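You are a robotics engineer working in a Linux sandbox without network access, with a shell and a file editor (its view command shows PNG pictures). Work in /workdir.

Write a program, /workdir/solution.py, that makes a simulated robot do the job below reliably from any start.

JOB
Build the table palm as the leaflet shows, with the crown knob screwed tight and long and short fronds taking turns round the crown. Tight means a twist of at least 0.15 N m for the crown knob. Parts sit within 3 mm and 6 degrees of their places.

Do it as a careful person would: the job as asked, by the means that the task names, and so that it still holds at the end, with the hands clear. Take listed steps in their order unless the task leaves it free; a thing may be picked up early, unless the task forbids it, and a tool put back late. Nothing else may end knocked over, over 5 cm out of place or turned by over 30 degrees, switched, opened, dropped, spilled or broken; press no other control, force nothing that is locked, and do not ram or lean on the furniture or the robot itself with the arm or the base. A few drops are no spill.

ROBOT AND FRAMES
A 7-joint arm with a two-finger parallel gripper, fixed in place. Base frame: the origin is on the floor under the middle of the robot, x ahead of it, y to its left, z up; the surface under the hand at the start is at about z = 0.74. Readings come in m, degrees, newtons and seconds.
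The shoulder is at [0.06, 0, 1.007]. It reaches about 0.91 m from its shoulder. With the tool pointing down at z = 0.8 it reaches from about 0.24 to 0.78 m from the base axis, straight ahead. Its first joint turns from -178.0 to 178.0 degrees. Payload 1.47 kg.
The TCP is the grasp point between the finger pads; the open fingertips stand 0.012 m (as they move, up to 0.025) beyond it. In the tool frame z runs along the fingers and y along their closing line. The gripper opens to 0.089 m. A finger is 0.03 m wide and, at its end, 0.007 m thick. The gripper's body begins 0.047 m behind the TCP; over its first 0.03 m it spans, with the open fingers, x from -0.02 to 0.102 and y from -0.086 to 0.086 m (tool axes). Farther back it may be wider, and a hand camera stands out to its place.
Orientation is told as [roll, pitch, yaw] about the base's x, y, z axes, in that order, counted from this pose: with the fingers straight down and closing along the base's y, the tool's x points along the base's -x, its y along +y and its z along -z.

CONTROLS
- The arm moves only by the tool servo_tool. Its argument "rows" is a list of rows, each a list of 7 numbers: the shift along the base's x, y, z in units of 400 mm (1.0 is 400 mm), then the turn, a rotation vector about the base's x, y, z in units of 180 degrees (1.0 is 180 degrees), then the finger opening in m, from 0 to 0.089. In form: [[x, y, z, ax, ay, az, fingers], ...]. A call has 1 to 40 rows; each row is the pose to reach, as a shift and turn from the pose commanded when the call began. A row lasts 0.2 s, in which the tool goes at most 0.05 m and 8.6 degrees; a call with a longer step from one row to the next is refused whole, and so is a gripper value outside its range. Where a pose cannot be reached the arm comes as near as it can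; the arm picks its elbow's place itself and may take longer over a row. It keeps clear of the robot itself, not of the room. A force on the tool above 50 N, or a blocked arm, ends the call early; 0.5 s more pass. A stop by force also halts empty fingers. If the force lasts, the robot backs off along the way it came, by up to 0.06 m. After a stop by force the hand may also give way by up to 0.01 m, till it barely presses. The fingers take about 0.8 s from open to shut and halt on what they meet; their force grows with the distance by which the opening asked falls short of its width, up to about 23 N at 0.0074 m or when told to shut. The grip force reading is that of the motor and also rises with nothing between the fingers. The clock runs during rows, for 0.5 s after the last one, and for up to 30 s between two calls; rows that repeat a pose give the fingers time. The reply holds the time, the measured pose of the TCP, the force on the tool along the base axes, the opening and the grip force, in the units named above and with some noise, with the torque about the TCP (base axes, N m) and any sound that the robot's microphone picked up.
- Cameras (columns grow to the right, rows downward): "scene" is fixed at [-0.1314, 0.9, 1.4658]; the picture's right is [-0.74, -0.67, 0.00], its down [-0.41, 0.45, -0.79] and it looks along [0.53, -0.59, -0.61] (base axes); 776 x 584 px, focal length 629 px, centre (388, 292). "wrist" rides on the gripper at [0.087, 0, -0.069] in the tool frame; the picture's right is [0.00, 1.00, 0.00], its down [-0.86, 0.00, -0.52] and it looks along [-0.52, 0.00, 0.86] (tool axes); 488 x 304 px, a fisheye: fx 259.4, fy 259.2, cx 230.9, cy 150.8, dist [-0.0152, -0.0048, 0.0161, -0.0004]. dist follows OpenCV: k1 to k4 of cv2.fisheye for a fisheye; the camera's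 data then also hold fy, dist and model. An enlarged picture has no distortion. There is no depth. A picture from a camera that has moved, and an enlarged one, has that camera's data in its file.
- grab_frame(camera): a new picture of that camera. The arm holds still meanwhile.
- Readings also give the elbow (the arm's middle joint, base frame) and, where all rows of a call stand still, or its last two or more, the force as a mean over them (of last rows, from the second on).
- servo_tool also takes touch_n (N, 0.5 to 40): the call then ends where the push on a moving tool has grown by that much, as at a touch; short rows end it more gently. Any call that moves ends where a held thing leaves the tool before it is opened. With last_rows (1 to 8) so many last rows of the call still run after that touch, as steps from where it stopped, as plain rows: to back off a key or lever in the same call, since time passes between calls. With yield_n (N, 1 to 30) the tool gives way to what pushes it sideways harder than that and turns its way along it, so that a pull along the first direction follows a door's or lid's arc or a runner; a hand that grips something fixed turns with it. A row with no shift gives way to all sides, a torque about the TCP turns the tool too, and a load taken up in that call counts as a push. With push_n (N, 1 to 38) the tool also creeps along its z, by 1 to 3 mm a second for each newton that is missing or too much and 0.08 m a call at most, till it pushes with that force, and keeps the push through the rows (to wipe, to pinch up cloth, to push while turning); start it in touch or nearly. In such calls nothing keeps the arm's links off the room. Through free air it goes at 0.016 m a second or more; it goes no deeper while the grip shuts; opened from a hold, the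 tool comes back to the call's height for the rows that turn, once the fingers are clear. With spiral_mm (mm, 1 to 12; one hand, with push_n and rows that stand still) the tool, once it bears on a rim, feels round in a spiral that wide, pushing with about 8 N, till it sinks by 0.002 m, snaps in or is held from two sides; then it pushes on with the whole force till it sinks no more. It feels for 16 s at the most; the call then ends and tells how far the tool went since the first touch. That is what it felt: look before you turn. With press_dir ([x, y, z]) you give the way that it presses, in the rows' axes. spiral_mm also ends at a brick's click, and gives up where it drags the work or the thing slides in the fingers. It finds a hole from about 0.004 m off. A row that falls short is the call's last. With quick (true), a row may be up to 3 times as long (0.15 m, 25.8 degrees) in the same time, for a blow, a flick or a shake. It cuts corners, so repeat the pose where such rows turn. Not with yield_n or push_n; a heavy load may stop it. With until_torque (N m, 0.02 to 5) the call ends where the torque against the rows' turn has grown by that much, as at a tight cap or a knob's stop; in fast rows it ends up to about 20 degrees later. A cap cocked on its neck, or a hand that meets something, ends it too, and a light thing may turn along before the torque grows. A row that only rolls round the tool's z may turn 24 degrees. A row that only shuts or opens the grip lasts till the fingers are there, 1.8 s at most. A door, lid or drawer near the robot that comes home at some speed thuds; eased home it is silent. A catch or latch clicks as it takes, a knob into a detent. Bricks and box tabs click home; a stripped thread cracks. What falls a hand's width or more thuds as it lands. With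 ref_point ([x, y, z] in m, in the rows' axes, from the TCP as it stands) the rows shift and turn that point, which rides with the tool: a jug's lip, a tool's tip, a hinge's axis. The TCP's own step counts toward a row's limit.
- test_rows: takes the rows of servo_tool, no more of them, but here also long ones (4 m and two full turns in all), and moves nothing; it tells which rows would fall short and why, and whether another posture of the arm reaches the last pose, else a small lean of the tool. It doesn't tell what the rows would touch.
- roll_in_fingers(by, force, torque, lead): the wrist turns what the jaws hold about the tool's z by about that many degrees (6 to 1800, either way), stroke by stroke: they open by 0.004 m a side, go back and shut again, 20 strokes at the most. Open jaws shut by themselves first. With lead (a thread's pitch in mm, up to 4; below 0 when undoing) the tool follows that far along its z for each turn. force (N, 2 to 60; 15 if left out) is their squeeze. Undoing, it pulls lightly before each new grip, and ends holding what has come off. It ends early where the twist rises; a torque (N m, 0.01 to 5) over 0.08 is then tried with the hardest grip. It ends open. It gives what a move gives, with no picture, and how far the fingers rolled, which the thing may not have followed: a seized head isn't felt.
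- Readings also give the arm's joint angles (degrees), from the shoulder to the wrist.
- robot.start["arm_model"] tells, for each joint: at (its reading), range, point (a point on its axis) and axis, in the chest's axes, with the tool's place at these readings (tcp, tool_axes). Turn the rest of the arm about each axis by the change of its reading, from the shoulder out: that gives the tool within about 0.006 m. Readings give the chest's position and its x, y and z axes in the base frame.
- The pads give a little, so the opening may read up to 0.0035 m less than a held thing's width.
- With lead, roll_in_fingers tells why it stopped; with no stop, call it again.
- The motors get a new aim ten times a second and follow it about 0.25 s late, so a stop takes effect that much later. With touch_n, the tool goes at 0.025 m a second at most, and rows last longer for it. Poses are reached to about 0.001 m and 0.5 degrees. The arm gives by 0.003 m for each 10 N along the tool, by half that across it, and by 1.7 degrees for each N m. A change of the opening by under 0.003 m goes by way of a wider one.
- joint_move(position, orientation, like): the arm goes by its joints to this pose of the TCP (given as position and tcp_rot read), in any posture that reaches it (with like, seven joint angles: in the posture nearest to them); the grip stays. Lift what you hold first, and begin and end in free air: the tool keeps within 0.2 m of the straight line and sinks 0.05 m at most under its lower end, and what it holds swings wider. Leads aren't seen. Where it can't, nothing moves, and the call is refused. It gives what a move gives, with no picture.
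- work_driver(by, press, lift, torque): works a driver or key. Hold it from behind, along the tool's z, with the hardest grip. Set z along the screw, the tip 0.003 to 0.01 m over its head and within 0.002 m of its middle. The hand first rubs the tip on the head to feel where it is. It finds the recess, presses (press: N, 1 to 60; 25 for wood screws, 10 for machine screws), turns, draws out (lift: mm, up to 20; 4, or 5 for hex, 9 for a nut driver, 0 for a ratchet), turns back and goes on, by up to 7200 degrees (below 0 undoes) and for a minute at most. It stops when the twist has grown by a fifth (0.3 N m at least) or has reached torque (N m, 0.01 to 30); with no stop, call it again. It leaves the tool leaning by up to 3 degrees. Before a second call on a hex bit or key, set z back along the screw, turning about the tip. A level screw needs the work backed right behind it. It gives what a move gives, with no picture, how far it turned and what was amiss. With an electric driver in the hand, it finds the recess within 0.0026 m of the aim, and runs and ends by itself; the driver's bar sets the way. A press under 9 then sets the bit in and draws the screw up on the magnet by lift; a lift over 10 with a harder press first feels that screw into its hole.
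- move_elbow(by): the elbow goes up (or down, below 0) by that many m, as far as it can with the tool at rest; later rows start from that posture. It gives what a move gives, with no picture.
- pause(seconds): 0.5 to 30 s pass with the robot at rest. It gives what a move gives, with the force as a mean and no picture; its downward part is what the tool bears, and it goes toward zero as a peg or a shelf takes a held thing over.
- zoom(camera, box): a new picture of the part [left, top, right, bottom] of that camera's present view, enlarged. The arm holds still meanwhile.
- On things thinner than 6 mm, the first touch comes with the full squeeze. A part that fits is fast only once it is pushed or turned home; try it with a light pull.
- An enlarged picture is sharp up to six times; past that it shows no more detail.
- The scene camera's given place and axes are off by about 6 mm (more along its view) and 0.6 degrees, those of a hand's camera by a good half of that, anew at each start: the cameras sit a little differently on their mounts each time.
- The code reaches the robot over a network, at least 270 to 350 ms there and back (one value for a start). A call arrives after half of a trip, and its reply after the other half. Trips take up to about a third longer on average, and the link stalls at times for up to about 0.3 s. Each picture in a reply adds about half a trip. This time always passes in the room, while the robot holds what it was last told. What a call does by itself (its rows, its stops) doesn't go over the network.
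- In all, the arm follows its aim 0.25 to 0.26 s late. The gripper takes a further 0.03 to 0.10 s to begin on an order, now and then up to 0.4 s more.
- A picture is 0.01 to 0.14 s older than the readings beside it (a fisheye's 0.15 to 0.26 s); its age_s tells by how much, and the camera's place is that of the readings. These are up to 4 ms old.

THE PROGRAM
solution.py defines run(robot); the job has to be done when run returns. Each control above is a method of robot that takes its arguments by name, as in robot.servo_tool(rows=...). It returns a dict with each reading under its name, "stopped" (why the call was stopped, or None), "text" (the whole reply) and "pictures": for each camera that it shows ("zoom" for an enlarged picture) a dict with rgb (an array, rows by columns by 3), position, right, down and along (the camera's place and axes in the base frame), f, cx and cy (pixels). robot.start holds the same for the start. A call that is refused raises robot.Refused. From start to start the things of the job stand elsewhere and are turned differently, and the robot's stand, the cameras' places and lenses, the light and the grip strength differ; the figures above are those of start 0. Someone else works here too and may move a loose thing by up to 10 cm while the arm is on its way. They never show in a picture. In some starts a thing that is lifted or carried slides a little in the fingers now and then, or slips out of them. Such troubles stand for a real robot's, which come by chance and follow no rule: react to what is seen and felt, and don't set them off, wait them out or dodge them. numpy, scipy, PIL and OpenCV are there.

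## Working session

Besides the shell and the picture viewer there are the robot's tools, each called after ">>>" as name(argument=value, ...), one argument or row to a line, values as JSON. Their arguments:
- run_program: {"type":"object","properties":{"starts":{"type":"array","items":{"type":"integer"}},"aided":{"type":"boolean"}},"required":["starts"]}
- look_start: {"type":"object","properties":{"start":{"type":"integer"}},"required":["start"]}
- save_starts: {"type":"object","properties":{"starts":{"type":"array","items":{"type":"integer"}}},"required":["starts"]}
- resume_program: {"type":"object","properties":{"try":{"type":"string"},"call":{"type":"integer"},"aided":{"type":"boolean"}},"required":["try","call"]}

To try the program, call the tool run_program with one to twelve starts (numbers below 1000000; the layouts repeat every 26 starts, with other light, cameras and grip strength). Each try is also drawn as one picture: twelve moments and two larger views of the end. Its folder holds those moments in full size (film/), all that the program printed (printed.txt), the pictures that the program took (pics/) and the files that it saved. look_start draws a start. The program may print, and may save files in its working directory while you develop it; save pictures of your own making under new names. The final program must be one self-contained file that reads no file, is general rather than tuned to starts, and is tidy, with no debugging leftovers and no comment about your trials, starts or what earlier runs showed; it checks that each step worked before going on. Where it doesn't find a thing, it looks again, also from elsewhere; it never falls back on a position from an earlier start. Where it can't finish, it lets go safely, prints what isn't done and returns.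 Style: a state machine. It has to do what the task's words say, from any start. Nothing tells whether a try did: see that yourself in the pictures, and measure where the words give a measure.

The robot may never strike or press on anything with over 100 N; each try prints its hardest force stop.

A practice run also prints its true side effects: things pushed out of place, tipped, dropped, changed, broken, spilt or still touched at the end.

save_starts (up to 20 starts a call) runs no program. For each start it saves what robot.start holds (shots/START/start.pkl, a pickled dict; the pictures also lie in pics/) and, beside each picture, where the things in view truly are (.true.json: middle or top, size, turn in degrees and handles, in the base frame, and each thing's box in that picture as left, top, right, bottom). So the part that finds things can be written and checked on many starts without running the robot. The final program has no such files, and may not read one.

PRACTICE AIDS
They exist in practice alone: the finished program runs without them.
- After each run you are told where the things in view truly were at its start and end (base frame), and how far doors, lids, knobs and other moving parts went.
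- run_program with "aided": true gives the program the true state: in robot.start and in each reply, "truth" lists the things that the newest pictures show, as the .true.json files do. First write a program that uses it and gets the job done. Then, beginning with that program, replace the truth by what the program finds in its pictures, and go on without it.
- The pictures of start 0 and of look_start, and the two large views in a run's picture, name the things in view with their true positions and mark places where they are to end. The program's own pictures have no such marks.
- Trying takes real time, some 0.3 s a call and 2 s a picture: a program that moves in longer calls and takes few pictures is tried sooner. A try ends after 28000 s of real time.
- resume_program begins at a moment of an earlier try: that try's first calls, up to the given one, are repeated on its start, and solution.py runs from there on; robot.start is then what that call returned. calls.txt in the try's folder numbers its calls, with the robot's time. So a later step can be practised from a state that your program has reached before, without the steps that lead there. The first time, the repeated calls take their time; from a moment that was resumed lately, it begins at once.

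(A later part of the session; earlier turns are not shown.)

```bash
cd /workdir; cat src/a_core.py src/b_view.py
```

```text
"""Builds the table palm: trunk, coconut ring, crown, knob, then the long and the short fronds.

Lengths are in metres and angles in degrees. A pose is a 4 x 4 matrix in the base frame.
"""
import functools
import itertools

import cv2
import numpy as np
from scipy.optimize import least_squares
from scipy.spatial import cKDTree
from scipy.spatial.transform import Rotation


class Trouble(Exception):
    """A step did not work; the state machine retries it."""


class Lost(Trouble):
    """Something is not where it was; the state machine looks over the whole table again."""


# ---------------------------------------------------------------- poses

X, Y, Z = np.eye(3)
TOOL_DOWN = np.diag([-1.0, 1.0, -1.0])


def unit(v):
    v = np.asarray(v, float)
    return v / np.maximum(np.linalg.norm(v, axis=-1, keepdims=True), 1e-12)


def heading(azimuth, rise=0.0):
    a, r = np.radians([azimuth, rise])
    return np.array([np.cos(a) * np.cos(r), np.sin(a) * np.cos(r), np.sin(r)])


def azimuth_of(v):
    return np.degrees(np.arctan2(v[1], v[0]))


def wrap(angle):
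    return (angle + 180.0) % 360.0 - 180.0


def angle_between(a, b):
    return np.degrees(np.arccos(np.clip(unit(a) @ unit(b), -1, 1)))


def pose(rotation=None, place=(0, 0, 0)):
    T = np.eye(4)
    if rotation is not None:
        T[:3, :3] = rotation
    T[:3, 3] = place
    return T


def spin(rotvec):
    return cv2.Rodrigues(np.radians(np.asarray(rotvec, float)))[0]


def rotvec_of(rotation):
    return Rotation.from_matrix(rotation).as_rotvec(degrees=True)


def frame(z, x):
    """The rotation with this z axis whose x axis is nearest to x."""
    z = unit(z)
    x = unit(x - z * (x @ z))
    return np.column_stack([x, np.cross(z, x), z])


def upright(T, place):
    """The pose T set straight by the least turn and brought to this place."""
    axis = np.cross(T[:3, 2], Z)
    return pose(spin(angle_between(T[:3, 2], Z) * unit(axis)) @ T[:3, :3], place)


def inverse(T):
    return pose(T[:3, :3].T, -T[:3, :3].T @ T[:3, 3])


def apply(T, points):
    return np.asarray(points) @ T[:3, :3].T + T[:3, 3]


def shifted(T, by):
    return pose(T[:3, :3], T[:3, 3] + by)


def gap(A, B):
    """The distance and the angle between two poses."""
    cosine = (np.trace(A[:3, :3].T @ B[:3, :3]) - 1) / 2
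    return np.linalg.norm(A[:3, 3] - B[:3, 3]), np.degrees(np.arccos(np.clip(cosine, -1, 1)))


def blend(A, B, share):
    turn = spin(share * rotvec_of(B[:3, :3] @ A[:3, :3].T))
    return pose(turn @ A[:3, :3], A[:3, 3] + share * (B[:3, 3] - A[:3, 3]))


def circle(radius, z=0.0, count=48):
    a = np.linspace(0, 2 * np.pi, count, endpoint=False)
    return np.column_stack([radius * np.cos(a), radius * np.sin(a), np.full(count, z)])


def grid(xs, ys, zs):
    return np.stack(np.meshgrid(xs, ys, zs, indexing="ij"), -1).reshape(-1, 3).astype(float)


# ---------------------------------------------------------------- the arm and the hand

CAMERA = pose(frame(np.array([-0.5171, 0, 0.8559]), Y), [0.0867, 0, -0.0691])
WIDE_OPEN = 0.089


def finger_tip(opening):
    """How far the fingertips stand beyond the TCP."""
    return np.interp(opening, [0, 0.02, 0.036, 0.055, 0.075, 0.089], [0.025, 0.0247, 0.0236, 0.021, 0.0165, 0.012])


@functools.lru_cache(256)
def hand_boxes(opening):
    """The hand as boxes in the tool frame: their lower corners and their upper corners."""
    h, tip = opening / 2, finger_tip(opening)
    finger = [(0.015, h, h + 0.007, tip - 0.039, tip),
              (0.008, h + 0.007, h + 0.014, tip - 0.040, tip - 0.007),
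              (0.014, h + 0.004, h + 0.018, tip - 0.072, tip - 0.039),
              (0.009, h + 0.018, h + 0.028, tip - 0.072, tip - 0.046),
              (0.009, h + 0.028, h + 0.040, tip - 0.080, tip - 0.055),
              (0.007, 0.040, 0.054 + 0.375 * opening, -0.085, tip - 0.060)]
    body = [(-0.022, 0.031, 0.051, -0.078, -0.047), (-0.030, 0.035, 0.051, -0.115, -0.078),
            (-0.040, 0.040, 0.052, -0.200, -0.115), (-0.057, -0.030, 0.017, -0.120, -0.079),
            (0.035, 0.080, 0.008, -0.125, -0.084), (0.074, 0.103, 0.016, -0.098, -0.060)]
    boxes = [((-x, y0, z0), (x, y1, z1)) for x, a, b, z0, z1 in finger for y0, y1 in ((a, b), (-b, -a))]
    boxes += [((x0, -y, z0), (x1, y, z1)) for x0, x1, y, z0, z1 in body]
    return np.array(boxes).transpose(1, 0, 2)


@functools.lru_cache(256)
def hand_corners(opening):
    low, high = hand_boxes(opening)
    return low[:, None] + grid((0, 1), (0, 1), (0, 1)) * (high - low)[:, None]


class Kinematics:
    """The arm's joints, as the robot describes them at the start."""

    def __init__(self, start):
        model = start["arm_model"]
        chest = pose(np.array(start["chest axes"]).T, start["chest position"])
        self.zero = np.array(model["at"])
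        self.low, self.high = np.array(model["range"]).T + [[4], [-4]]
        self.points = apply(chest, model["point"])
        self.axes = unit(np.array(model["axis"]) @ chest[:3, :3].T)
        self.home = chest @ pose(np.array(model["tool_axes"]).T, model["tcp"])
        self.home[:3, :3] = frame(self.home[:3, 2], self.home[:3, 0])
        self.shoulder = self.points[1]

    def forward(self, joints):
        """The tool's pose, and a point on each joint's axis with that axis."""
        R, t = np.eye(3), np.zeros(3)
        points, axes = np.empty((7, 3)), np.empty((7, 3))
        for i, change in enumerate(joints - self.zero):
            points[i], axes[i] = R @ self.points[i] + t, R @ self.axes[i]
            R = R @ spin(self.axes[i] * change)
            t = points[i] - R @ self.points[i]
        return pose(R, t) @ self.home, points, axes

    def solve(self, goal, seed, relax=0.0):
        """Joints near the seed that reach the goal, or None. relax draws the elbow upright."""
        joints = np.array(seed, float)
        for count in range(40):
            T, points, axes = self.forward(joints)
            turn = cv2.Rodrigues(goal[:3, :3] @ T[:3, :3].T)[0].ravel()
            error = np.r_[goal[:3, 3] - T[:3, 3], 0.3 * turn]
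            pull = relax if count < 10 else 0.0
            if not pull and np.linalg.norm(error) < 2e-4:
                return joints
            J = np.vstack([np.cross(axes, T[:3, 3] - points).T, 0.3 * axes.T])
            wish = -pull * np.radians(joints) * [0, 0, 1, 0, 0.3, 0, 0]
            step = np.degrees(wish + J.T @ np.linalg.solve(J @ J.T + 1e-4 * np.eye(6), error - J @ wish))
            joints += step * min(1.0, 25 / max(np.abs(step).max(), 1e-9))
            joints[:6] = np.clip(joints[:6], self.low[:6], self.high[:6])
        return None

    def posture(self, goal):
        """A natural posture for the goal, elbow up and the wrist within its range, or None."""
        bearing = azimuth_of(goal[:3, 3] - self.shoulder)
        for swing in (0, 35, -35):
            seed = np.array([bearing - swing, 0, swing, 120, 0, 60, 0.0])
            level = self.forward(seed)[0]
            seed[6] = azimuth_of(level[:3, :3].T @ frame(level[:3, 2], goal[:3, 0])[:, 0])
            joints = self.solve(goal, seed, relax=0.0 if swing else 0.4)
            if joints is None:
                return None
            joints[6] = wrap(joints[6])
            if self.low[6] < joints[6] < self.high[6]:
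                return joints
        return None

    def strain(self, joints):
        """0 for a comfortable posture, rising to about 1 at the end of a joint or with the arm stretched out."""
        room = np.minimum(joints - self.low, self.high - joints).min()
        return max(1 - room / 15, 0) + max(1 - joints[3] / 35, 0)

    def is_easy(self, goal):
        joints = self.posture(goal)
        return joints is not None and self.strain(joints) < 0.9

    def links(self, joints):
        """Centres of balls that cover the arm from the elbow to the wrist. Near its base the arm minds itself."""
        points = self.forward(joints)[1]
        balls = np.vstack([np.linspace(points[3], points[4], 7), np.linspace(points[4], points[6], 3)[1:]])
        return balls[np.linalg.norm(balls[:, :2] - self.shoulder[:2], axis=1) > 0.165]


class Obstacles:
    """Points to keep clear of, each with a margin of its own.

    floor gives the height of the ground under points; canopy gives a height that is safe even if things were moved.
    """
    LINK_RADIUS = 0.058

    def __init__(self, clouds, floor, canopy):
        self.points = np.vstack([points for points, _ in clouds])
        self.margins = np.concatenate([np.zeros(len(points)) + margin for points, margin in clouds])
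        self.tree = cKDTree(self.points)
        self.floor, self.canopy = floor, canopy

    def within(self, centre, radius):
        near = np.linalg.norm(self.points - centre, axis=1) < radius
        return Obstacles([(self.points[near], self.margins[near]), (centre[None] - Z, 0.0)], self.floor, self.canopy)

    def hand(self, tool, opening, sweep=0.0):
        """The least distance of the hand, as it comes so far along its fingers. Its tips may go close to the ground."""
        corners = apply(tool, hand_corners(opening).reshape(-1, 3))
        heights = corners[:, 2] - self.floor(corners)
        clear = min(heights[16:].min(), max(heights[:16].min(), 6 * heights[:16].min() - 0.003), 0.03)
        x, y, z = np.float32(tool[:3, :3].T @ (self.points - tool[:3, 3]).T)
        y = np.abs(y)
        near = (z < 0.055) & (z > -0.29) & (y < 0.11) & (x < 0.135) & (x > -0.09) & ((z < -0.015) | (np.abs(x) < 0.045))
        if clear > 0 and near.any():
            low, high = hand_boxes(opening)
            low, high = np.float32(low - sweep * Z)[high[:, 1] > 0], np.float32(high)[high[:, 1] > 0]
            beyond = [np.maximum(low[:, [i]] - v[near], v[near] - high[:, [i]]) for i, v in enumerate((x, y, z))]
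            distance = np.sqrt(sum(np.maximum(b, 0) ** 2 for b in beyond)) + np.minimum(np.maximum.reduce(beyond), 0)
            clear = min(clear, (distance.min(0) - self.margins[near]).min())
        return clear

    def cloud(self, points, radius=0.0):
        distance, nearest = self.tree.query(points, distance_upper_bound=radius + 0.06)
        distance -= np.append(self.margins, 0)[nearest]
        return np.minimum(distance, points[:, 2] - self.floor(points)).min(initial=1.0) - radius

    def way_out(self, place):
        """The level direction that leads away from what stands higher than this place."""
        offsets = place - self.points
        return unit(offsets[(offsets[:, 2] < -0.04) & (np.linalg.norm(offsets[:, :2], axis=1) < 0.2)].sum(0) * [1, 1, 0])

    def hides(self, eye, target, radius):
        """The share of a ball round the target that things between it and the eye cover."""
        depth = np.linalg.norm(target - eye)
        local = (self.points - eye) @ frame(target - eye, X + 0.1 * Y)
        local = local[(local[:, 2] > 0.02) & (local[:, 2] < depth - 0.035)]
        seen = local[:, :2] * depth / local[:, 2:]
        cells = np.floor(seen[np.linalg.norm(seen, axis=1) < radius] / radius * 3)
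        return len(np.unique(cells, axis=0)) / 32


# ---------------------------------------------------------------- pictures

class CameraSetup:
    """How the wrist camera really sits on its mount, and the gains that take out its colour cast."""

    def __init__(self):
        self.mount = np.eye(4)
        self.gains = np.ones(3, np.float32)
        self.offsets = []

    def place(self, picture, tool):
        """The pose of an enlarged picture in the frame that the tool's readings are given in."""
        self.offsets.append(np.array(picture["position"]) - apply(tool, CAMERA[:3, 3]))
        return pose(frame(np.array(picture["along"]), np.array(picture["right"])), picture["position"])


class View:
    """An undistorted picture with the pose of its camera and of the hand."""

    def __init__(self, picture, camera, tool, opening):
        self.raw = np.asarray(picture["rgb"])[..., :3]
        self.size = self.raw.shape[1::-1]
        self.focal = picture["f"]
        self.centre = np.array([picture["cx"], picture["cy"]]) - 0.5
        self.camera, self.tool, self.opening = camera, tool.copy(), opening
        self.told = camera.place(picture, tool)
        self.update()

    def update(self):
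        """Takes on the camera's present calibration."""
        told = shifted(self.told, -np.median(self.camera.offsets, axis=0))
        body = pose(self.tool[:3, :3] @ CAMERA[:3, :3], told[:3, 3])
        self.pose = body @ self.camera.mount @ inverse(body) @ told
        self.eye = self.pose[:3, 3]
        self.cache = {}

    def cached(self, name, make):
        if name not in self.cache:
            self.cache[name] = make()
        return self.cache[name]

    def project(self, points):
        local = (np.asarray(points) - self.eye) @ self.pose[:3, :3]
        return local[..., :2] / np.maximum(local[..., 2:], 0.005) * self.focal + self.centre

    def rays(self, pixels):
        flat = (np.asarray(pixels, float) - self.centre) / self.focal
        return unit(np.concatenate([flat, np.ones(flat.shape[:-1] + (1,))], -1) @ self.pose[:3, :3].T)

    def on_level(self, pixels, z):
        rays = self.rays(pixels)
        return self.eye + rays * (z - self.eye[2]) / np.minimum(rays[..., 2:], -1e-3)

    def plan(self, image, corner, step, size):
        """The image as it falls on a level plane: columns run along x from the corner, rows along y."""
        lens = np.array([[self.focal, 0, self.centre[0]], [0, self.focal, self.centre[1]], [0, 0, 1]])
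        warp = lens @ self.pose[:3, :3].T @ np.column_stack([step * X, step * Y, np.array(corner) - self.eye])
        return cv2.warpPerspective(image, warp, tuple(size), flags=cv2.WARP_INVERSE_MAP | cv2.INTER_LINEAR)

    def sample(self, image, pixels):
        flat = np.float32(pixels).reshape(1, -1, 2)
        parts = [cv2.remap(image, flat[:, i:i + 30000], None, cv2.INTER_LINEAR)[0] for i in range(0, flat.shape[1], 30000)]
        return np.concatenate(parts).reshape(np.shape(pixels)[:-1] + image.shape[2:])

    def draw(self, hulls, grow=0):
        """A mask of what these convex bodies cover."""
        mask = np.zeros(self.size[::-1], np.uint8)
        if len(hulls):
            points, ends = np.vstack(hulls), np.cumsum([0] + [len(hull) for hull in hulls])
            pixels = self.project(points).clip(-9999, 9999).round().astype(np.int32)
            ahead = np.maximum.reduceat((points - self.eye) @ self.pose[:3, 2], ends[:-1]) > 0.01
            for first, last in zip(ends[:-1][ahead], ends[1:][ahead]):
                cv2.fillConvexPoly(mask, cv2.convexHull(pixels[first:last]), 1)
        return cv2.dilate(mask, np.ones((2 * grow + 1,) * 2, np.uint8)) > 0

    @property
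    def rgb(self):
        return self.cached("rgb", lambda: cv2.GaussianBlur(self.raw.astype(np.float32), (0, 0), 0.6) * self.camera.gains)

    @property
    def free(self):
        """1 where the hand is not in the way."""
        return self.cached("free", lambda: np.float32(~self.draw(apply(self.tool, hand_corners(self.opening)[:16]), 3)))

    @property
    def tint(self):
        """Green against red and green against blue, as logarithms."""
        def make():
            red, green, blue = cv2.split(np.log(self.rgb + 6))
            return green - red, green - blue
        return self.cached("tint", make)
```

```bash
cd /workdir; cat src/c_fit.py src/d_find.py
```

```text
# ---------------------------------------------------------------- searching and fitting

class Field:
    """A level grid over part of the table, onto which the pictures are laid."""

    def __init__(self, low, high, step):
        self.low, self.step = np.array(low[:2], float), step
        self.size = np.ceil((np.array(high[:2]) - self.low) / step).astype(int) + 1

    def places(self, z=0.0):
        xs, ys = (self.low[i] + self.step * np.arange(self.size[i]) for i in (0, 1))
        return grid(xs, ys, [z]).reshape(len(xs), len(ys), 3).transpose(1, 0, 2)

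    def lay(self, views, evidence, z, least=1.0):
        """The mean, at the height z, of what the views that see a place say about it."""
        total, weight = np.zeros((2, *self.size[::-1]), np.float32)
        for view in views:
            seen = view.plan(view.free, (*self.low, z), self.step, self.size)
            total += seen * view.plan(evidence(view), (*self.low, z), self.step, self.size)
            weight += seen
        return total / np.maximum(weight, least)

    def gather(self, layers, points):
        """For every place the sum of the layers, each read at its point's offset from there."""
        total = np.zeros(self.size[::-1], np.float32)
        (w, h), offsets = self.size, np.round(np.asarray(points)[:, :2] / self.step).astype(int)
        for layer, (i, j) in zip(layers, offsets):
            if abs(i) < w and abs(j) < h:
                total[max(0, -j):h - max(0, j), max(0, -i):w - max(0, i)] += \
                    layer[max(0, j):h + min(0, j), max(0, i):w + min(0, i)]
        return total

    def search(self, layers, points, yaws):
        """The mean score of a pattern of points at every place, and the yaw that gives it."""
        best = np.full(self.size[::-1], -np.inf, np.float32)
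        turned = np.zeros(self.size[::-1], np.float32)
        for yaw in yaws:
            score = self.gather(layers, points @ spin(yaw * Z).T)
            turned[score > best] = yaw
            np.maximum(best, score, out=best)
        return best / len(points), turned

    def peaks(self, score, turned, z, apart, least):
        """The local best scores with their poses, the best first."""
        size = 2 * int(apart / self.step) + 1
        rows, columns = np.nonzero((score >= cv2.dilate(score, np.ones((size, size), np.uint8))) & (score > least))
        found = []
        for j, i in sorted(zip(rows, columns), key=lambda cell: -score[cell]):
            T = pose(spin((0 if turned is None else turned[j, i]) * Z), [*(self.low + self.step * np.array([i, j])), z])
            if all(gap(T, other)[0] > apart for _, other in found):
                found.append((float(score[j, i]), T))
        return found


SLIDE = np.eye(6)[[0, 1]]
SHIFT = np.eye(6)[[0, 1, 2]]
FLAT = np.eye(6)[[0, 1, 5]]
LEANING = np.eye(6)[[0, 1, 2, 3, 4]]
ANYHOW = np.eye(6)


def nudged(T, change, about):
    """The pose after a shift (mm) and a turn (degrees) about a point of the thing, both in base axes."""
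    turn, pivot = spin(change[3:]), apply(T, about)
    return pose(turn @ T[:3, :3], pivot + turn @ (T[:3, 3] - pivot) + change[:3] / 1000)


def loop(points):
    """A closed curve as points with their tangents."""
    return np.hstack([points, unit(np.roll(points, -1, 0) - np.roll(points, 1, 0))])


def rectangle(length, width, z=0.0, count=6):
    corners = np.array([[1, 1, 0], [-1, 1, 0], [-1, -1, 0], [1, -1, 0]]) * [length / 2, width / 2, 0] + z * Z
    return np.array([[*(a + share * (b - a)), *unit(b - a)] for a, b in zip(corners, np.roll(corners, -1, 0))
                     for share in np.linspace(0.15, 0.85, count)])


def contrast(view):
    return view.cached("contrast", lambda: np.log(view.rgb + 12))


def fit_edges(views, curves, T, freedom, reaches, image=contrast, stiffness=0.01, covers=()):
    """Moves a thing till its curves lie on edges. Returns its pose and the share of points with an edge.

    reaches tells, round by round, how far to each side an edge is sought; covers are bodies in the way.
    """
    start, change, about = T, np.zeros(len(freedom)), curves[:, :3].mean(0)
    masks = [np.float32(view.free * ~view.draw(covers, 2)) if len(covers) else view.free for view in views]
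    support = 0.0
    for reach in reaches:
        matches, in_sight = [], 0
        for view, mask in zip(views, masks):
            points = apply(T, curves[:, :3])
            pixels = view.project(points)
            along = unit(view.project(points + 0.001 * curves[:, 3:] @ T[:3, :3].T) - pixels)
            normals = along[:, ::-1] * [1, -1]
            scale = view.focal / np.linalg.norm(T[:3, 3] - view.eye)
            half = max(reach * scale, 2.0)
            offsets = np.linspace(-half, half, 2 * int(half * 1.5) + 1)
            spots = pixels[:, None] + offsets[:, None] * normals[:, None]
            step = normals[:, None] * max(0.8, 0.00015 * scale)
            rise = view.sample(image(view), spots + step) - view.sample(image(view), spots - step)
            strength = np.linalg.norm(rise.reshape(*spots.shape[:2], -1), axis=2)
            peak = (strength * np.exp(-0.5 * (offsets / half) ** 2))[:, 1:-1].argmax(1) + 1
            a, b, c = (strength[np.arange(len(peak)), peak + k] for k in (-1, 0, 1))
            fine = np.clip((a - c) / np.minimum(2 * (a + c - 2 * b), -1e-6), -1, 1)
            seen = view.sample(mask, spots).min(1) > 0.99
            good = seen & (b > 0.035) & (b >= np.maximum(a, c))
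            found = pixels + (offsets[peak] + fine * (offsets[1] - offsets[0]))[:, None] * normals
            matches.append((view, curves[good, :3], found[good], normals[good] * 1000 / scale, np.minimum(b[good] / 0.15, 1)))
            in_sight += seen.sum()
        if sum(len(match[1]) for match in matches) < 12:
            return T, 0.0

        def misses(x):
            moved = nudged(start, x @ freedom, about)
            return np.concatenate([((view.project(apply(moved, points)) - found) * normals).sum(1)
                                   for view, points, found, normals, _ in matches])

        trust = np.concatenate([match[4] for match in matches])
        for _ in range(4):
            miss = misses(change)
            J = np.column_stack([(misses(change + 0.01 * e) - miss) / 0.01 for e in np.eye(len(freedom))])
            weight = trust / (1 + (miss / (250 * reach)) ** 2)
            change = change - np.linalg.solve(J.T @ (J * weight[:, None]) + stiffness * np.eye(len(freedom)),
                                              J.T @ (weight * miss) + stiffness * change)
        T = nudged(start, change @ freedom, about)
        support = (np.abs(misses(change)) < 500 * reach).sum() / max(in_sight, 0.3 * len(curves))
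    return T, support


class Shape:
    """A thing as convex pieces, in its own frame."""

    def __init__(self, pieces):
        self.pieces = pieces
        self.points = np.vstack(pieces)
        ends = np.cumsum([0] + [len(piece) for piece in pieces])
        self.spans = [slice(a, b) for a, b in zip(ends, ends[1:])]
        self.middle = (self.points.min(0) + self.points.max(0)) / 2

    def bodies(self, T):
        points = apply(T, self.points)
        return [points[span] for span in self.spans]


class Window:
    """The part of a view round a thing, in cells of a given size, with what is seen of the thing there."""

    def __init__(self, view, shape, T, cell, image, open_to_view):
        self.view, self.shape = view, shape
        self.scale = min(np.linalg.norm(apply(T, shape.middle) - view.eye) / view.focal / cell, 1.0)
        pixels = view.project(apply(T, shape.points)).clip(0, view.size)
        self.corner = pixels.min(0) - 6 / self.scale
        self.size = tuple((np.ptp(pixels, axis=0) * self.scale).astype(int) + 13)
        self.seen, self.care = self.cut(image), self.cut(open_to_view) > 0.8

    def cut(self, image):
        warp = np.column_stack([np.eye(2), -self.corner]) * self.scale
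        return cv2.warpAffine(cv2.GaussianBlur(image, (0, 0), 0.3 / self.scale), warp, self.size)

    def render(self, T):
        canvas = np.zeros((4 * self.size[1], 4 * self.size[0]), np.uint8)
        cells = (self.view.project(apply(T, self.shape.points)) - self.corner) * self.scale
        points = (64 * cells + 24).clip(-1e5, 1e5).round().astype(np.int32)
        for span in self.shape.spans:
            cv2.fillConvexPoly(canvas, cv2.convexHull(points[span]), 255, cv2.LINE_8, 4)
        return cv2.resize(canvas, self.size, interpolation=cv2.INTER_AREA) / np.float32(255)

    def watch(self, T):
        """Limits the comparison to the thing's outline at this pose and a band round it."""
        self.band = self.care & (cv2.dilate(self.render(T), np.ones((7, 7), np.uint8)) > 0.1)

    def misses(self, T):
        return cv2.GaussianBlur((self.render(T) - self.seen) * self.band, (0, 0), 0.8)[self.band]


def fit_outline(views, shape, T, freedom, cells, image, covers=(), stiffness=0.02, about=None):
    """Moves a thing till its outline matches an image of each view, in ever finer cells.

    Returns its pose, the overlap (0 to 1) of outline and image, and how many whole views of it there are.
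    """
    about = shape.middle if about is None else about
    lever = np.linalg.norm(np.ptp(shape.points, axis=0)) / 3
    masks = [np.float32(view.free * ~view.draw(covers, 1)) for view in views]
    start, change, windows = T, np.zeros(len(freedom)), []
    for cell in cells:
        steps = 0.4 * cell * np.abs(freedom) @ np.repeat([1000, np.degrees(1 / lever)], 3)
        windows = [Window(view, shape, T, cell, image(view), mask) for view, mask in zip(views, masks)]

        def misses(x):
            moved = nudged(start, x @ freedom, about)
            return np.concatenate([window.misses(moved) for window in windows])

        for _ in range(5):
            for window in windows:
                window.watch(T)
            if sum(window.band.sum() for window in windows) < 20:
                return T, 0.0, 0.0
            miss = misses(change)
            J = np.column_stack([(misses(change + step) - misses(change - step)) / 2 for step in np.diag(steps)]) / steps
            weight = 1 / (1 + (miss / 0.5) ** 2)
            step = -np.linalg.solve(J.T @ (J * weight[:, None]) + np.diag(stiffness + 0.02 / steps ** 2),
                                    J.T @ (weight * miss) + stiffness * change)
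            size = np.abs(step / steps).max()
            change = change + step * min(1.3, 6 / max(size, 1e-9))
            T = nudged(start, change @ freedom, about)
            if size < 0.2:
                break
    common = either = sights = 0.0
    for window in windows:
        window.watch(T)
        drawn = window.render(T)
        common += np.minimum(drawn, window.seen)[window.band].sum()
        either += np.maximum(drawn, window.seen)[window.band].sum()
        sights += drawn[window.band].sum() / max(drawn.sum(), 1)
    return T, common / max(either, 1), sights


# ---------------------------------------------------------------- the pot, the leaflet and the boards

WORK_AREA = (0.15, -0.66), (0.92, 0.80)
TABLE_HEIGHT, TABLE_EDGE = 0.74, 0.205
POT_HEIGHT, POT_RADIUS, GRAVEL_RADIUS = 0.038, 0.076, 0.068
GRAVEL_TINT = np.array([-0.04, 0.14])
SHEET_WIDTH, SHEET_LENGTH, SHEET_SLOPE = 0.42, 0.297, 59.0
BOARD_HEIGHT, PARTS_BOARD, RACK_BOARD = 0.008, (0.18, 0.30), (0.30, 0.26)
HOLDER_SIZE, HOLDER_HEIGHT = (0.022, 0.024), 0.016
HOLDERS = grid((-0.1343, 0.0055), (-0.0975, -0.0325, 0.0325, 0.0975), [HOLDER_HEIGHT])


def blueness(view):
    return view.cached("blueness", lambda: (view.rgb[..., 2] - view.rgb[..., 0]) / 80)


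def find_pot(views, level, low=WORK_AREA[0], high=WORK_AREA[1]):
    """The middle of the gravel, from the newest view that shows the pot's blue rim, or None."""
    field = Field(low, high, 0.002)
    rim, inside = circle(0.072, count=40), circle(0.062, count=40)
    for view in reversed(views):
        blue = field.lay([view], lambda v: np.clip((v.tint[0] - v.tint[1] - 0.05) * 4, 0, 1), level)
        score = field.gather([blue] * 40 + [-blue] * 40, np.vstack([rim, inside])) / 40
        for _, T in field.peaks(score, None, level, 0.1, 0.35)[:1]:
            return T
    return None


def fit_pot(views, T, finest=0.001, covers=()):
    reaches = [reach for reach in (0.008, 0.004, 0.002, 0.001) if reach >= finest]
    T, support = fit_edges(views, loop(circle(GRAVEL_RADIUS, count=120)), T, SLIDE, reaches, blueness, covers=covers)
    return T if support > 0.5 else None


def balance(camera, views, centre):
    """Sets the camera's gains so that the gravel shows its true colour."""
    gravel = np.vstack([circle(radius, count=200) for radius in (0.03, 0.04, 0.05)]) + centre
    colours = [view.sample(np.float32(view.raw), view.project(gravel)).mean(0) for view in views
               if view.sample(view.free, view.project(gravel)).min() > 0.99 and fit_pot([view], pose(None, centre), 0.004) is not None]
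    if colours:
        red, green, blue = np.median(colours, axis=0)
        camera.gains = np.float32([green / red, 1, green / blue] * np.exp(-np.insert(GRAVEL_TINT, 1, 0)))


def match_gravel(views, centre):
    """Follows patches of gravel through the views: rows of view number, patch number and pixel."""
    step, half, reach = 0.0003, 14, 45
    corner = centre - [250 * step, 250 * step, 0]
    plans = [view.plan(np.float32(view.raw[..., 1]), corner, step, (500, 500)) for view in views]
    spots = [(i, j) for i in range(70, 440, 30) for j in range(70, 440, 30) if 40 < np.hypot(i - 250, j - 250) < 185]
    rows = []
    for (k, plan), (n, (i, j)) in itertools.product(enumerate(plans), enumerate(spots)):
        patch = plans[0][j - half:j + half + 1, i - half:i + half + 1]
        area = plan[j - half - reach:j + half + reach + 1, i - half - reach:i + half + reach + 1]
        score = cv2.matchTemplate(area, patch, cv2.TM_CCOEFF_NORMED)
        _, best, _, (a, b) = cv2.minMaxLoc(score)
        if best > 0.8 and 0 < min(a, b) and max(a, b) < 2 * reach:
            fine = [(before - after) / (2 * (before + after - 2 * best))
                    for before, after in (score[b, [a - 1, a + 1]], score[[b - 1, b + 1], a])]
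            place = corner + step * np.r_[np.add([i + a - reach, j + b - reach], fine), 0]
            rows.append((k, n, *views[k].project(place)))
    return np.array(rows)


def calibrate(camera, views, centre):
    """Sets the camera's mount so that all views agree on the gravel. Returns the gravel's height, or None."""
    rows = match_gravel(views, centre)
    which, patch = rows[:, 0].astype(int), np.unique(rows[:, 1], return_inverse=True)[1]
    if (np.bincount(which) > 30).sum() < 6:
        return None

    def misses(x):
        camera.mount = pose(spin(x[3:6]), x[:3] / 1000)
        places = np.zeros((len(rows), 2))
        for k, view in enumerate(views):
            view.update()
            places[which == k] = view.on_level(rows[which == k, 2:], centre[2] + x[6] / 1000)[:, :2]
        mean = np.column_stack([np.bincount(patch, places[:, i]) / np.bincount(patch) for i in (0, 1)])
        return np.r_[((places - mean[patch]) * 30 / mean.std(0).mean()).ravel(), 0.05 * x[:3]]

    fit = least_squares(misses, np.zeros(7), loss="soft_l1", f_scale=0.15)
    if np.median(np.abs(misses(fit.x))) > 0.25:
        camera.mount = np.eye(4)
        return None
    return centre[2] + fit.x[6] / 1000


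def sheet_points(ups, acrosses):
    return np.array([up * heading(0, SHEET_SLOPE) + across * Y for up in ups for across in acrosses])


def find_leaflet(views, table):
    """The pose of the middle of the leaflet's lower edge, x pointing behind it, or None."""
    def paper(view):
        a, b = view.tint
        return view.cached("paper", lambda: np.float32((np.abs(a - 0.03) < 0.11) & (np.abs(b) < 0.13) & (view.rgb[..., 1] > 45)))

    field, edge = Field((0.1, -0.8), (1.2, 1.0), 0.006), SHEET_WIDTH / 2
    ups = (0.008, 0.05, 0.10, 0.15)
    on = np.vstack([sheet_points(ups[:1], np.linspace(0.008 - edge, edge - 0.008, 16)),
                    sheet_points(ups[1:], np.linspace(0.008 - edge, edge - 0.008, 5))])
    off = np.vstack([grid([-0.008], np.linspace(-edge, edge, 16), [0]), sheet_points(ups, (-edge - 0.01, edge + 0.01))])
    levels = {z: field.lay(views, paper, table + z) for z in set(on[:, 2]) | set(off[:, 2])}
    layers = [levels[z] for z in on[:, 2]] + [-levels[z] for z in off[:, 2]]
    score, turned = field.search(layers, np.vstack([on, off]), range(-180, 180, 2))
    found = field.peaks(score, turned, table, 0.3, 0.25)
    return found[0][1] if found else None


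def find_board(views, table, size, holders=()):
    """The pose of the middle of a light board's top, or None."""
    def lightness(view):
        return view.cached("lightness", lambda: contrast(view)[..., 1] * np.float32(view.tint[0] < 0.1)
                           + np.float32(view.tint[0] >= 0.1) * np.median(contrast(view)[..., 1]))

    top, field = table + BOARD_HEIGHT, Field(*WORK_AREA, 0.003)
    light = cv2.GaussianBlur(field.lay(views, lightness, top, 1e-3), (0, 0), 1)
    slope = [np.clip(cv2.Sobel(light, cv2.CV_32F, *order) / 0.5, -1, 1) for order in ((1, 0), (0, 1))]
    outline = rectangle(*size, count=10)
    best = (0.3, None)
    for yaw in range(-90, 90, 2):
        turn = spin(yaw * Z)
        inward = [slope[0] * n[0] + slope[1] * n[1] for n in np.cross(Z, outline[::10, 3:]) @ turn.T]
        score = field.gather([side for side in inward for _ in range(10)], outline[:, :3] @ turn.T) / len(outline)
        j, i = np.unravel_index(score.argmax(), score.shape)
        if score[j, i] > best[0]:
            best = score[j, i], pose(turn, [*(field.low + field.step * np.array([i, j])), top])
    if best[1] is None:
        return None
    T = fit_edges(views, rectangle(*size, count=20), best[1], FLAT, (0.005, 0.003, 0.002), lightness)[0]
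    if len(holders):
        def brightness(candidate):
            spots = apply(candidate, holders)
            return sum((view.sample(lightness(view), view.project(spots)) * view.sample(view.free, view.project(spots))).sum()
                       / max(view.sample(view.free, view.project(spots)).sum(), 1) for view in views)
        T = min((T, T @ pose(spin(180 * Z))), key=brightness)
    return T
```

```bash
cd /workdir; cat src/e_parts.py
```

```text
# ---------------------------------------------------------------- the parts

def filled(pieces, step):
    """Points all through convex pieces, about a step apart."""
    spans = [np.linspace(piece[a], piece[b], int(2 * np.ptp(piece, axis=0).max() / step) + 2).reshape(-1, 3)
             for piece in pieces for a, b in [np.triu_indices(len(piece), 1)]]
    points = np.vstack(list(pieces) + spans)
    return points[np.unique(np.floor(points / step), axis=0, return_index=True)[1]]


def lathed(*profile):
    """A convex body of revolution, from pairs of radius and height in mm."""
    return np.vstack([circle(radius / 1000, z / 1000, 20) for radius, z in profile])


def box(length, width, low, high):
    return grid((-length / 2, length / 2), (-width / 2, width / 2), (low, high))


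class Round(Shape):
    """A part of the trunk. Its frame is in the middle of its underside, z up."""

    def __init__(self, name, pieces, width, grip, rims=()):
        super().__init__(pieces)
        self.name, self.width = name, width
        self.tip_height, self.grip_height = np.array(grip) / 1000
        self.height = self.points[:, 2].max()
        top = np.linalg.norm(self.points[self.points[:, 2] == self.height, :2], axis=1).max()
        self.cloud = np.vstack([filled(pieces, 0.006)] + [circle(r, self.height, 40) for r in np.arange(top, 0, -0.004)])
        self.rims = np.vstack([loop(circle(r / 1000, z / 1000, 60)) for r, z in rims] + [np.zeros((0, 6))])
        self.hole = loop(circle(0.0055, self.height, 60))
        self.edges = np.vstack([self.rims, self.hole])


class Frond(Shape):
    """A frond. Its frame is where the tab meets the stalk, the tab pointing down and the blade along x."""
    TAB, THICKNESS, BREADTH = 0.018, 0.008, 0.0125
    SAG = pose(spin(3.3 * Y), [0.001, 0, 0.0015])

    def __init__(self, name, stalk, rib, widths, sweep, droop, margin, rests):
        stalk = np.insert(np.vstack([[(-4, 0), (4, 0)], stalk]), 1, 0, axis=1) / 1000
        u = np.linspace(0, 1, 24)[:, None]
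        spine = np.hstack([(1 - u) ** 3, 3 * u * (1 - u) ** 2, 3 * u * u * (1 - u), u ** 3]) @ np.insert(rib, 1, 0, axis=1) / 1000
        along = unit(np.gradient(spine, axis=0, edge_order=2))
        width = np.polynomial.chebyshev.chebval(2 * u - 1, widths) / 1000
        rise = along * np.polyval(sweep, width) - np.cross(along, Y) * np.polyval(droop, width)
        tips = [spine + rise + side * width * Y for side in (1, -1)]
        leaflets = [np.stack([spine - 0.0035 * along, belly - 0.0018 * along, tip, belly + 0.0018 * along,
                              spine + 0.0035 * along], 1) for tip in tips for belly in [0.2 * spine + 0.8 * tip]]
        joints = np.vstack([stalk[3:5].mean(0), spine[2::3]])
        girth = np.linspace(0.002, 0.0006, len(joints))[:, None, None] * np.array([Y, -Y, Z - X, X - Z])
        ribs = [np.vstack((joints[:, None] + girth)[i:i + 2]) for i in range(len(joints) - 1)]
        tab = np.vstack([box(0.008, 0.005, -0.0155, 0), box(0.0056, 0.0026, -self.TAB, 0)])
        super().__init__([np.vstack([stalk + 0.0035 * Y, stalk - 0.0035 * Y]), tab, *np.vstack(leaflets), *ribs])
        self.name, self.cloud, self.tip = name, filled(self.pieces, 0.004), spine[-1]
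        self.heel, self.neck = 0.004 * Z, stalk[2:5].mean(0)
        self.blade_cloud = filled(np.vstack(leaflets), 0.004)
        self.blade = Obstacles([(filled([side[0] for side in leaflets], 0.002), 0.0025),
                                (filled(np.vstack([side[1:] for side in leaflets]), 0.003), margin)], lambda points: -1.0, None)
        self.stalk_marks = np.linspace(self.heel, self.neck, 8)
        self.blade_marks = np.vstack([(0.3 * spine + 0.7 * tip)[1::3] for tip in tips] + [spine[[0, 8, 16, 23]]])
        self.belly_pitch = dict(rests)[0]
        self.rests = [self.lying(roll, pitch) for roll, pitch in rests]
        self.rests.append(pose(spin(3 * Y), (BOARD_HEIGHT + self.TAB) * Z - self.middle[0] * X))

    def lying(self, roll, pitch):
        turn = spin(pitch * Y) @ spin(roll * X)
        return pose(turn, [*(-turn @ self.middle)[:2], -(self.points @ turn[2]).min()])


FOOT = Round("trunk foot", [lathed((27, 0), (27, 9), (17, 26))], 0.053, (2, 5), [(17, 26), (27, 9)])
SECTION = Round("trunk section", [lathed((14.5, 0), (18.3, 27))], 0.036, (9, 26), [(18, 27)])
COCONUTS = Round("coconut ring", [lathed((16, 0), (16, 16)), lathed((21, 0), (26, 7), (21, 14))], 0.048, (2, 7), [(16, 16)])
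CROWN = Round("crown", [lathed((29, 0), (29, 22))], 0.058, (5, 14), [(29, 22)])
KNOB = Round("crown knob", [lathed((9, 0), (9, 6)), lathed((12.8, 5), (12.8, 22), (2, 30))], 0.0255, (8, 15))
LONG = Frond("long frond", [(35.6, 23.1), (34.4, 29.6), (28.2, 30.2), (-3.9, 10.3)],
             [(36.8, 29.1), (65.5, 54.0), (111.9, 36.8), (123.5, 13.4)], (18.4, -3.4, -7.3), (0.395, -0.001), (0.29, -0.0027),
             0.0055, [(0, 11), (180, -18), (70, 0), (-70, 0)])
SHORT = Frond("short frond", [(26.1, 31.4), (26.0, 39.2), (18.8, 40.6), (-3.9, 10.9)],
              [(23.8, 40.6), (35.6, 73.5), (75.4, 88.3), (96.9, 73.1)], (16.4, -3.0, -6.6), (0.265, 0.0006), (0.18, 0.0002),
              0.003, [(68, 11), (-68, 11), (0, 42), (180, -48)])
TRUNK = [FOOT] + [SECTION] * 4 + [COCONUTS, CROWN]
SLOTS = [pose(spin(45 * k * Z), 0.02035 * heading(45 * k) + CROWN.height * Z) for k in range(8)]
SLOT_EDGES = rectangle(0.0086, 0.0056, count=6)
HOLDER_EDGES = np.vstack([rectangle(*HOLDER_SIZE, count=8), SLOT_EDGES])
CROWN_EDGES = np.vstack([CROWN.rims] + [np.hstack([apply(slot, SLOT_EDGES[:, :3]), SLOT_EDGES[:, 3:] @ slot[:3, :3].T])
                                        for slot in SLOTS])


class Part:
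    """One of the things to build with, where it was last seen."""

    def __init__(self, kind, T, quality=1.0):
        self.kind, self.pose, self.quality, self.moved = kind, T, quality, False

    @property
    def middle(self):
        return apply(self.pose, self.kind.middle)

    @property
    def bodies(self):
        return self.kind.bodies(self.pose)

    @property
    def cloud(self):
        return apply(self.pose, self.kind.cloud)


def soft(excess, width):
    return np.clip(0.5 + excess / width, 0, 1)


def greenness(view):
    def make():
        a, b = view.tint
        leafy = 0.7 * (a + b - 0.42 - 12 / (view.rgb[..., 1] + 6))
        return soft(np.minimum(np.minimum(leafy, a + 0.2 * b - 0.1), b + 0.05), 0.2)
    return view.cached("greenness", make)


def brassiness(view):
    def make():
        a, b = view.tint
        return cv2.morphologyEx(soft(np.minimum(b + 0.3 * a - 0.5, 0.2 - a), 0.2), cv2.MORPH_CLOSE, np.ones((5, 5)))
    return view.cached("brassiness", make)


def showing(views, point):
    return [view for view in views if view.sample(view.free, view.project(point[None]))[0] > 0.99]


def edge_score(views, curves, T):
    """How well curves lie on edges, from 0 to 1."""
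    total = count = 0
    for view in views:
        points = apply(T, curves[:, :3])
        pixels = view.project(points)
        step = unit(view.project(points + 0.001 * curves[:, 3:] @ T[:3, :3].T) - pixels)[:, ::-1] * [1, -1]
        step *= max(1.2, 0.0005 * view.focal / np.linalg.norm(T[:3, 3] - view.eye))
        rise = view.sample(contrast(view), pixels + step) - view.sample(contrast(view), pixels - step)
        seen = view.sample(view.free, pixels) > 0.99
        total, count = total + np.minimum(np.linalg.norm(rise[seen], axis=1) / 0.15, 1).sum(), count + seen.sum()
    return total / max(count, len(curves) / 2)


def find_holes(view, field, z):
    """Places at the height z that are darker than all that lies round them."""
    light = view.plan(contrast(view)[..., 1], (*field.low, z), field.step, field.size)
    seen = view.plan(view.free, (*field.low, z), field.step, field.size)
    reach = round(0.0105 / field.step)
    round_about = cv2.circle(np.zeros((2 * reach + 1,) * 2, np.uint8), (reach, reach), reach, 1)
    score = cv2.erode(light * (seen > 0.99), round_about) - cv2.GaussianBlur(light, (0, 0), 0.003 / field.step)
    return [T[:3, 3] for _, T in field.peaks(score * (seen > 0.99), None, z, 0.008, 0.12)]


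def ring_kinds(view, points):
    """The rings whose colour these points all have."""
    spots = view.project(points)
    a, b = (view.sample(channel, spots) for channel in view.tint)
    if a.std() > 0.1 or view.sample(contrast(view), spots)[:, 1].std() > 0.17:
        return []
    if a.mean() > 0.15:
        return [CROWN] if b.mean() > 0.2 else []
    if b.mean() + 0.5 * a.mean() > 0.45:
        return [COCONUTS]
    return [FOOT, SECTION] if a.mean() < -0.12 else []


def find_rings(views, site, field):
    """The parts with a hole that stand upright in the field."""
    rings = []
    for view in reversed(views):
        hidden = view.draw(site.fixtures())
        for place in find_holes(view, field, site.table + 0.027):
            pixel = view.project(place)
            if hidden[tuple(pixel.astype(int)[::-1])] or any(
                    np.linalg.norm(view.project(apply(ring.pose, ring.kind.height * Z)) - pixel)
                    * np.linalg.norm(place - view.eye) / view.focal < 0.48 * ring.kind.width for ring in rings):
                continue
            options = []
            for kind in ring_kinds(view, place + circle(0.0105, count=16)):
                floor = site.floor(view.on_level(pixel, site.table + kind.height)[None])[0]
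                T = pose(None, view.on_level(pixel, floor + kind.height) - kind.height * Z)
                T = fit_edges([view], kind.edges, T, SLIDE, (0.003, 0.0015))[0]
                others = [other for other in showing(views, T[:3, 3]) if other is view or
                          edge_score([other], kind.edges, fit_edges([other], kind.edges, T, SLIDE, (0.004, 0.002))[0]) > 0.6]
                T = fit_edges(others, kind.edges, T, SHIFT, (0.004, 0.002, 0.0015), stiffness=0.5)[0]
                options.append(Part(kind, T, edge_score(others, kind.rims, T)))
            best = max(options, key=lambda ring: ring.quality + 0.12 * (ring.kind is FOOT), default=None)
            if best is not None and best.quality > 0.77:
                rings.append(best)
    return rings


def find_knobs(views, site, field, covers):
    z = site.table + 0.02
    brass = field.lay(views, lambda view: view.cached("free brass", lambda: brassiness(view) * ~view.draw(covers, 2)), z)
    marks = np.vstack([circle(0.005, count=8), circle(0.009, count=12), circle(0.022, count=20)])
    score = field.gather([brass] * 20 + [-brass] * 20, marks) / 20
    knobs = []
    for _, T in field.peaks(score, None, z, 0.03, 0.4)[:3]:
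        T[2, 3] = site.floor(T[None, :3, 3])[0]
        T, overlap, _ = fit_outline(showing(views, T[:3, 3]), KNOB, T, SHIFT, (0.002, 0.001), brassiness, covers, 0.3)
        if overlap > 0.7:
            knobs.append(Part(KNOB, T, overlap))
    return knobs


def guess_fronds(views, site, field, covers):
    """Rough poses of fronds, the likeliest first, from the colours of stalk and blade."""
    masks = {id(view): greenness(view) * ~view.draw(covers, 1) for view in views}
    colours = {"stalk": lambda a, b: a < 0.45,
               LONG: lambda a, b: (b < 0.27 + 0.6 * a) & (a > 0.25),
               SHORT: lambda a, b: (b > 0.27 + 0.6 * a) & (a > 0.3)}
    images = {(name, id(view)): cv2.dilate(masks[id(view)] * (0.3 + 0.7 * np.float32(test(*view.tint))), None)
              for name, test in colours.items() for view in views}
    layers, guesses = {}, []
    for kind in (LONG, SHORT):
        names = ["stalk"] * 2 * len(kind.stalk_marks) + [kind] * len(kind.blade_marks)
        for rest in kind.rests:
            marks = apply(rest, np.vstack([kind.stalk_marks, kind.stalk_marks, kind.blade_marks]))
            keys = [(name, round(z / 0.008)) for name, z in zip(names, marks[:, 2])]
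            for name, level in set(keys) - set(layers):
                layers[name, level] = field.lay(views, lambda view: images[name, id(view)], site.table + 0.008 * level)
            score, turned = field.search([layers[key] for key in keys], marks, range(0, 360, 6))
            guesses += [Part(kind, T @ rest, quality) for quality, T in field.peaks(score, turned, site.table, 0.015, 0.5)]
    return sorted(guesses, key=lambda guess: -guess.quality)


def fit_frond(views, frond, site, covers, cells, **options):
    """Refines a frond's pose. A tab that stands in a holder is left out of the comparison."""
    if site.holder_of(frond) is not None:
        covers = covers + [apply(frond.pose, box(0.012, 0.01, -Frond.TAB - 0.002, 0))]
    T, overlap, sights = fit_outline(views, frond.kind, frond.pose, ANYHOW, cells, greenness, covers, **options)
    return Part(frond.kind, T, overlap * min(sights / 0.5, 1))


def find_fronds(views, site, field, covers):
    def blade(frond):
        return apply(frond.pose, frond.kind.blade_marks).mean(0)

    def others(frond=None):
        return covers + [body for other in fronds if other is not frond for body in other.bodies]

    guesses, fronds = guess_fronds(views, site, field, covers), []
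    for _ in range(16):
        if not guesses:
            break
        rivals = [guess for guess in guesses if np.linalg.norm(blade(guess) - blade(guesses[0])) < 0.025]
        seeing = sorted(showing(views, blade(rivals[0])), key=lambda view: np.linalg.norm(view.eye - blade(rivals[0])))[:4]
        best = max((fit_frond(seeing, rival, site, others(), (0.005, 0.003)) for rival in rivals[:4]
                    if rival.quality > rivals[0].quality - 0.15), key=lambda frond: frond.quality)
        guesses = [guess for guess in guesses if guess not in rivals]
        if best.quality > 0.6:
            fronds.append(best)
            tree = cKDTree(best.cloud)
            guesses = [guess for guess in guesses
                       if np.median(tree.query(apply(guess.pose, guess.kind.blade_marks))[0]) > 0.012]
    fronds = [fit_frond(showing(views, blade(frond)), frond, site, others(frond), (0.002, 0.001)) for frond in fronds]
    return [frond for frond in fronds if frond.quality > 0.65]


def refit(views, part, site):
    """A part's pose from close pictures, with a quality that tells whether it is there at all."""
    kind, covers = part.kind, site.covers(part)
    if isinstance(kind, Frond):
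        found = fit_frond(views, part, site, covers, (0.003, 0.0015, 0.0007))
        if site.holder_of(found) is not None:
            roll = np.degrees(np.arcsin(found.pose[2, 1])) * unit(np.cross(found.pose[:3, 1], Z))
            found.pose = nudged(found.pose, np.r_[0, 0, 0, -roll], np.zeros(3))
        return found if found.quality > 0.7 else None
    if kind is KNOB:
        T, overlap, sights = fit_outline(views, kind, part.pose, SHIFT, (0.002, 0.001, 0.0005), brassiness, covers, 0.3)
        T[2, 3] = site.floor(T[None, :3, 3])[0]
        return Part(kind, T, overlap) if overlap > 0.75 and sights > 0.4 else None
    T = fit_edges(views, kind.hole, part.pose, SHIFT, (0.004, 0.003, 0.0015), stiffness=0.05)[0]
    T = fit_edges(views, kind.edges if kind is CROWN else kind.hole, T, LEANING, (0.002, 0.001, 0.0006), stiffness=0.002)[0]
    if angle_between(T[:3, 2], Z) < 5:
        T = pose(None, apply(T, kind.height * Z) - kind.height * Z)
    quality = min(edge_score([view], kind.hole, T) for view in views)
    return Part(kind, T, quality) if quality > 0.7 else None


def on_trunk(view, part):
    """Whether the part's top shows its colour on either side of the rod."""
    top = apply(part.pose, part.kind.height * Z)
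    arcs = [[heading(azimuth_of(top - view.eye) + side * turn) for turn in range(45, 91, 5)] for side in (1, -1)]
    return all(part.kind in ring_kinds(view, top + 0.0138 * arc) for arc in np.array(arcs))


def guess_crown(views, site):
    """The crown's pose to a degree or so, from its rim, its dark slots and the fronds that stand in it."""
    crown = site.crown()
    T = fit_edges(views, CROWN.rims, crown.pose, SLIDE, (0.004, 0.002), covers=site.covers(crown))[0]
    slots = [slot[:3, 3] + 0.002 * k * slot[:3, 0] for slot in SLOTS for k in (-1, 0, 1)]
    blades = [apply(inverse(crown.pose) @ frond.pose, frond.kind.blade_marks) for frond in site.planted()]

    def score(candidate):
        return sum(sum(view.sample(greenness(view), view.project(apply(candidate, marks))).mean() for marks in blades)
                   - view.sample(contrast(view), view.project(apply(candidate, slots)))[:, 1].mean() for view in views)
    return max((pose(spin((azimuth_of(T[:3, 0]) + turn) * Z), T[:3, 3]) for turn in range(-44, 45)), key=score)


def fit_crown(views, site, covers=()):
    """The pose of the crown on the trunk from its rim and its slots, or None."""
    crown = site.crown()
    above = [body for part in site.loose + site.built if part.middle[2] > crown.middle[2] for body in part.bodies]
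    T, support = fit_edges(views, CROWN_EDGES, crown.pose, FLAT, (0.002, 0.0012, 0.001), stiffness=0.05,
                           covers=above + list(covers))
    return T if support > 0.45 else None


def palm_still_there(view, site, covers):
    """Whether the crown, the knob or the pot is seen in its place."""
    knob = next(part for part in site.built if part.kind is KNOB)
    fronds = [body for frond in site.planted() for body in frond.bodies] + covers
    return (fit_crown([view], site, covers) is not None
            or fit_outline([view], KNOB, knob.pose, SLIDE, (0.002, 0.001), brassiness, fronds)[1] > 0.55
            or fit_pot([view], site.pot, covers=site.covers()[1:] + covers) is not None)


def still_there(view, part, site):
    """False if the picture shows the part's place, and the part is not in it."""
    kind = part.kind
    if kind in TRUNK:
        T = fit_edges([view], kind.hole, part.pose, SLIDE, (0.003, 0.0015))[0]
        return edge_score([view], kind.hole, T) > 0.7
    image = brassiness if kind is KNOB else greenness
    _, overlap, sights = fit_outline([view], kind, part.pose, SLIDE, (0.002, 0.001), image, site.covers(part))
    return overlap > 0.55 or sights < 0.15


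def fit_holder(views, holder, site):
    """The pose of an empty holder from close pictures, or None."""
    covers = [body for part in site.loose for body in part.bodies]
    T = fit_edges(views, HOLDER_EDGES, holder, SLIDE, (0.004, 0.003, 0.002), covers=covers)[0]
    T, support = fit_edges(views, SLOT_EDGES, T, SLIDE, (0.0015, 0.001), covers=covers)
    return T if support > 0.6 else None


def fit_in_hand(view, part, site):
    """The pose of a part that may have slid down between the pads and turned about their closing line.

    One picture hardly tells how far a frond has sunk, so its pose changes only on clear evidence, and its tab never sinks.
    """
    kind, closing, none = part.kind, view.tool[:3, 1], np.zeros(3)
    down = unit(closing * closing[2] - Z)
    freedom = np.array([[*closing, *none], [*np.cross(closing, down), *none], [*down, *none], [*none, *closing]])
    if kind is KNOB:
        return part.pose
    if kind in TRUNK:
        T, support = fit_edges([view], kind.hole, part.pose, freedom, (0.004, 0.003, 0.0015, 0.0006),
                               stiffness=np.array([0.05, 0.5, 0.01, 0.05]))
        return T if support > 0.5 else part.pose
    covers = [body for other in site.loose + site.built if other.kind in (CROWN, LONG, SHORT) for body in other.bodies]
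    about, cells = apply(inverse(part.pose) @ view.tool, 0.012 * Z), (0.004, 0.003, 0.0015, 0.001)
    unmoved = fit_outline([view], kind, part.pose, freedom[:1], cells, greenness, covers)[1]
    T, overlap, _ = fit_outline([view], kind, part.pose, freedom, cells, greenness, covers, np.array([0.3, 1, 0.3, 0.1]), about)
    if overlap < max(unmoved + 0.13, 0.75):
        return part.pose
    return shifted(T, max(apply(part.pose, -Frond.TAB * Z)[2] - apply(T, -Frond.TAB * Z)[2], 0) * Z)
```

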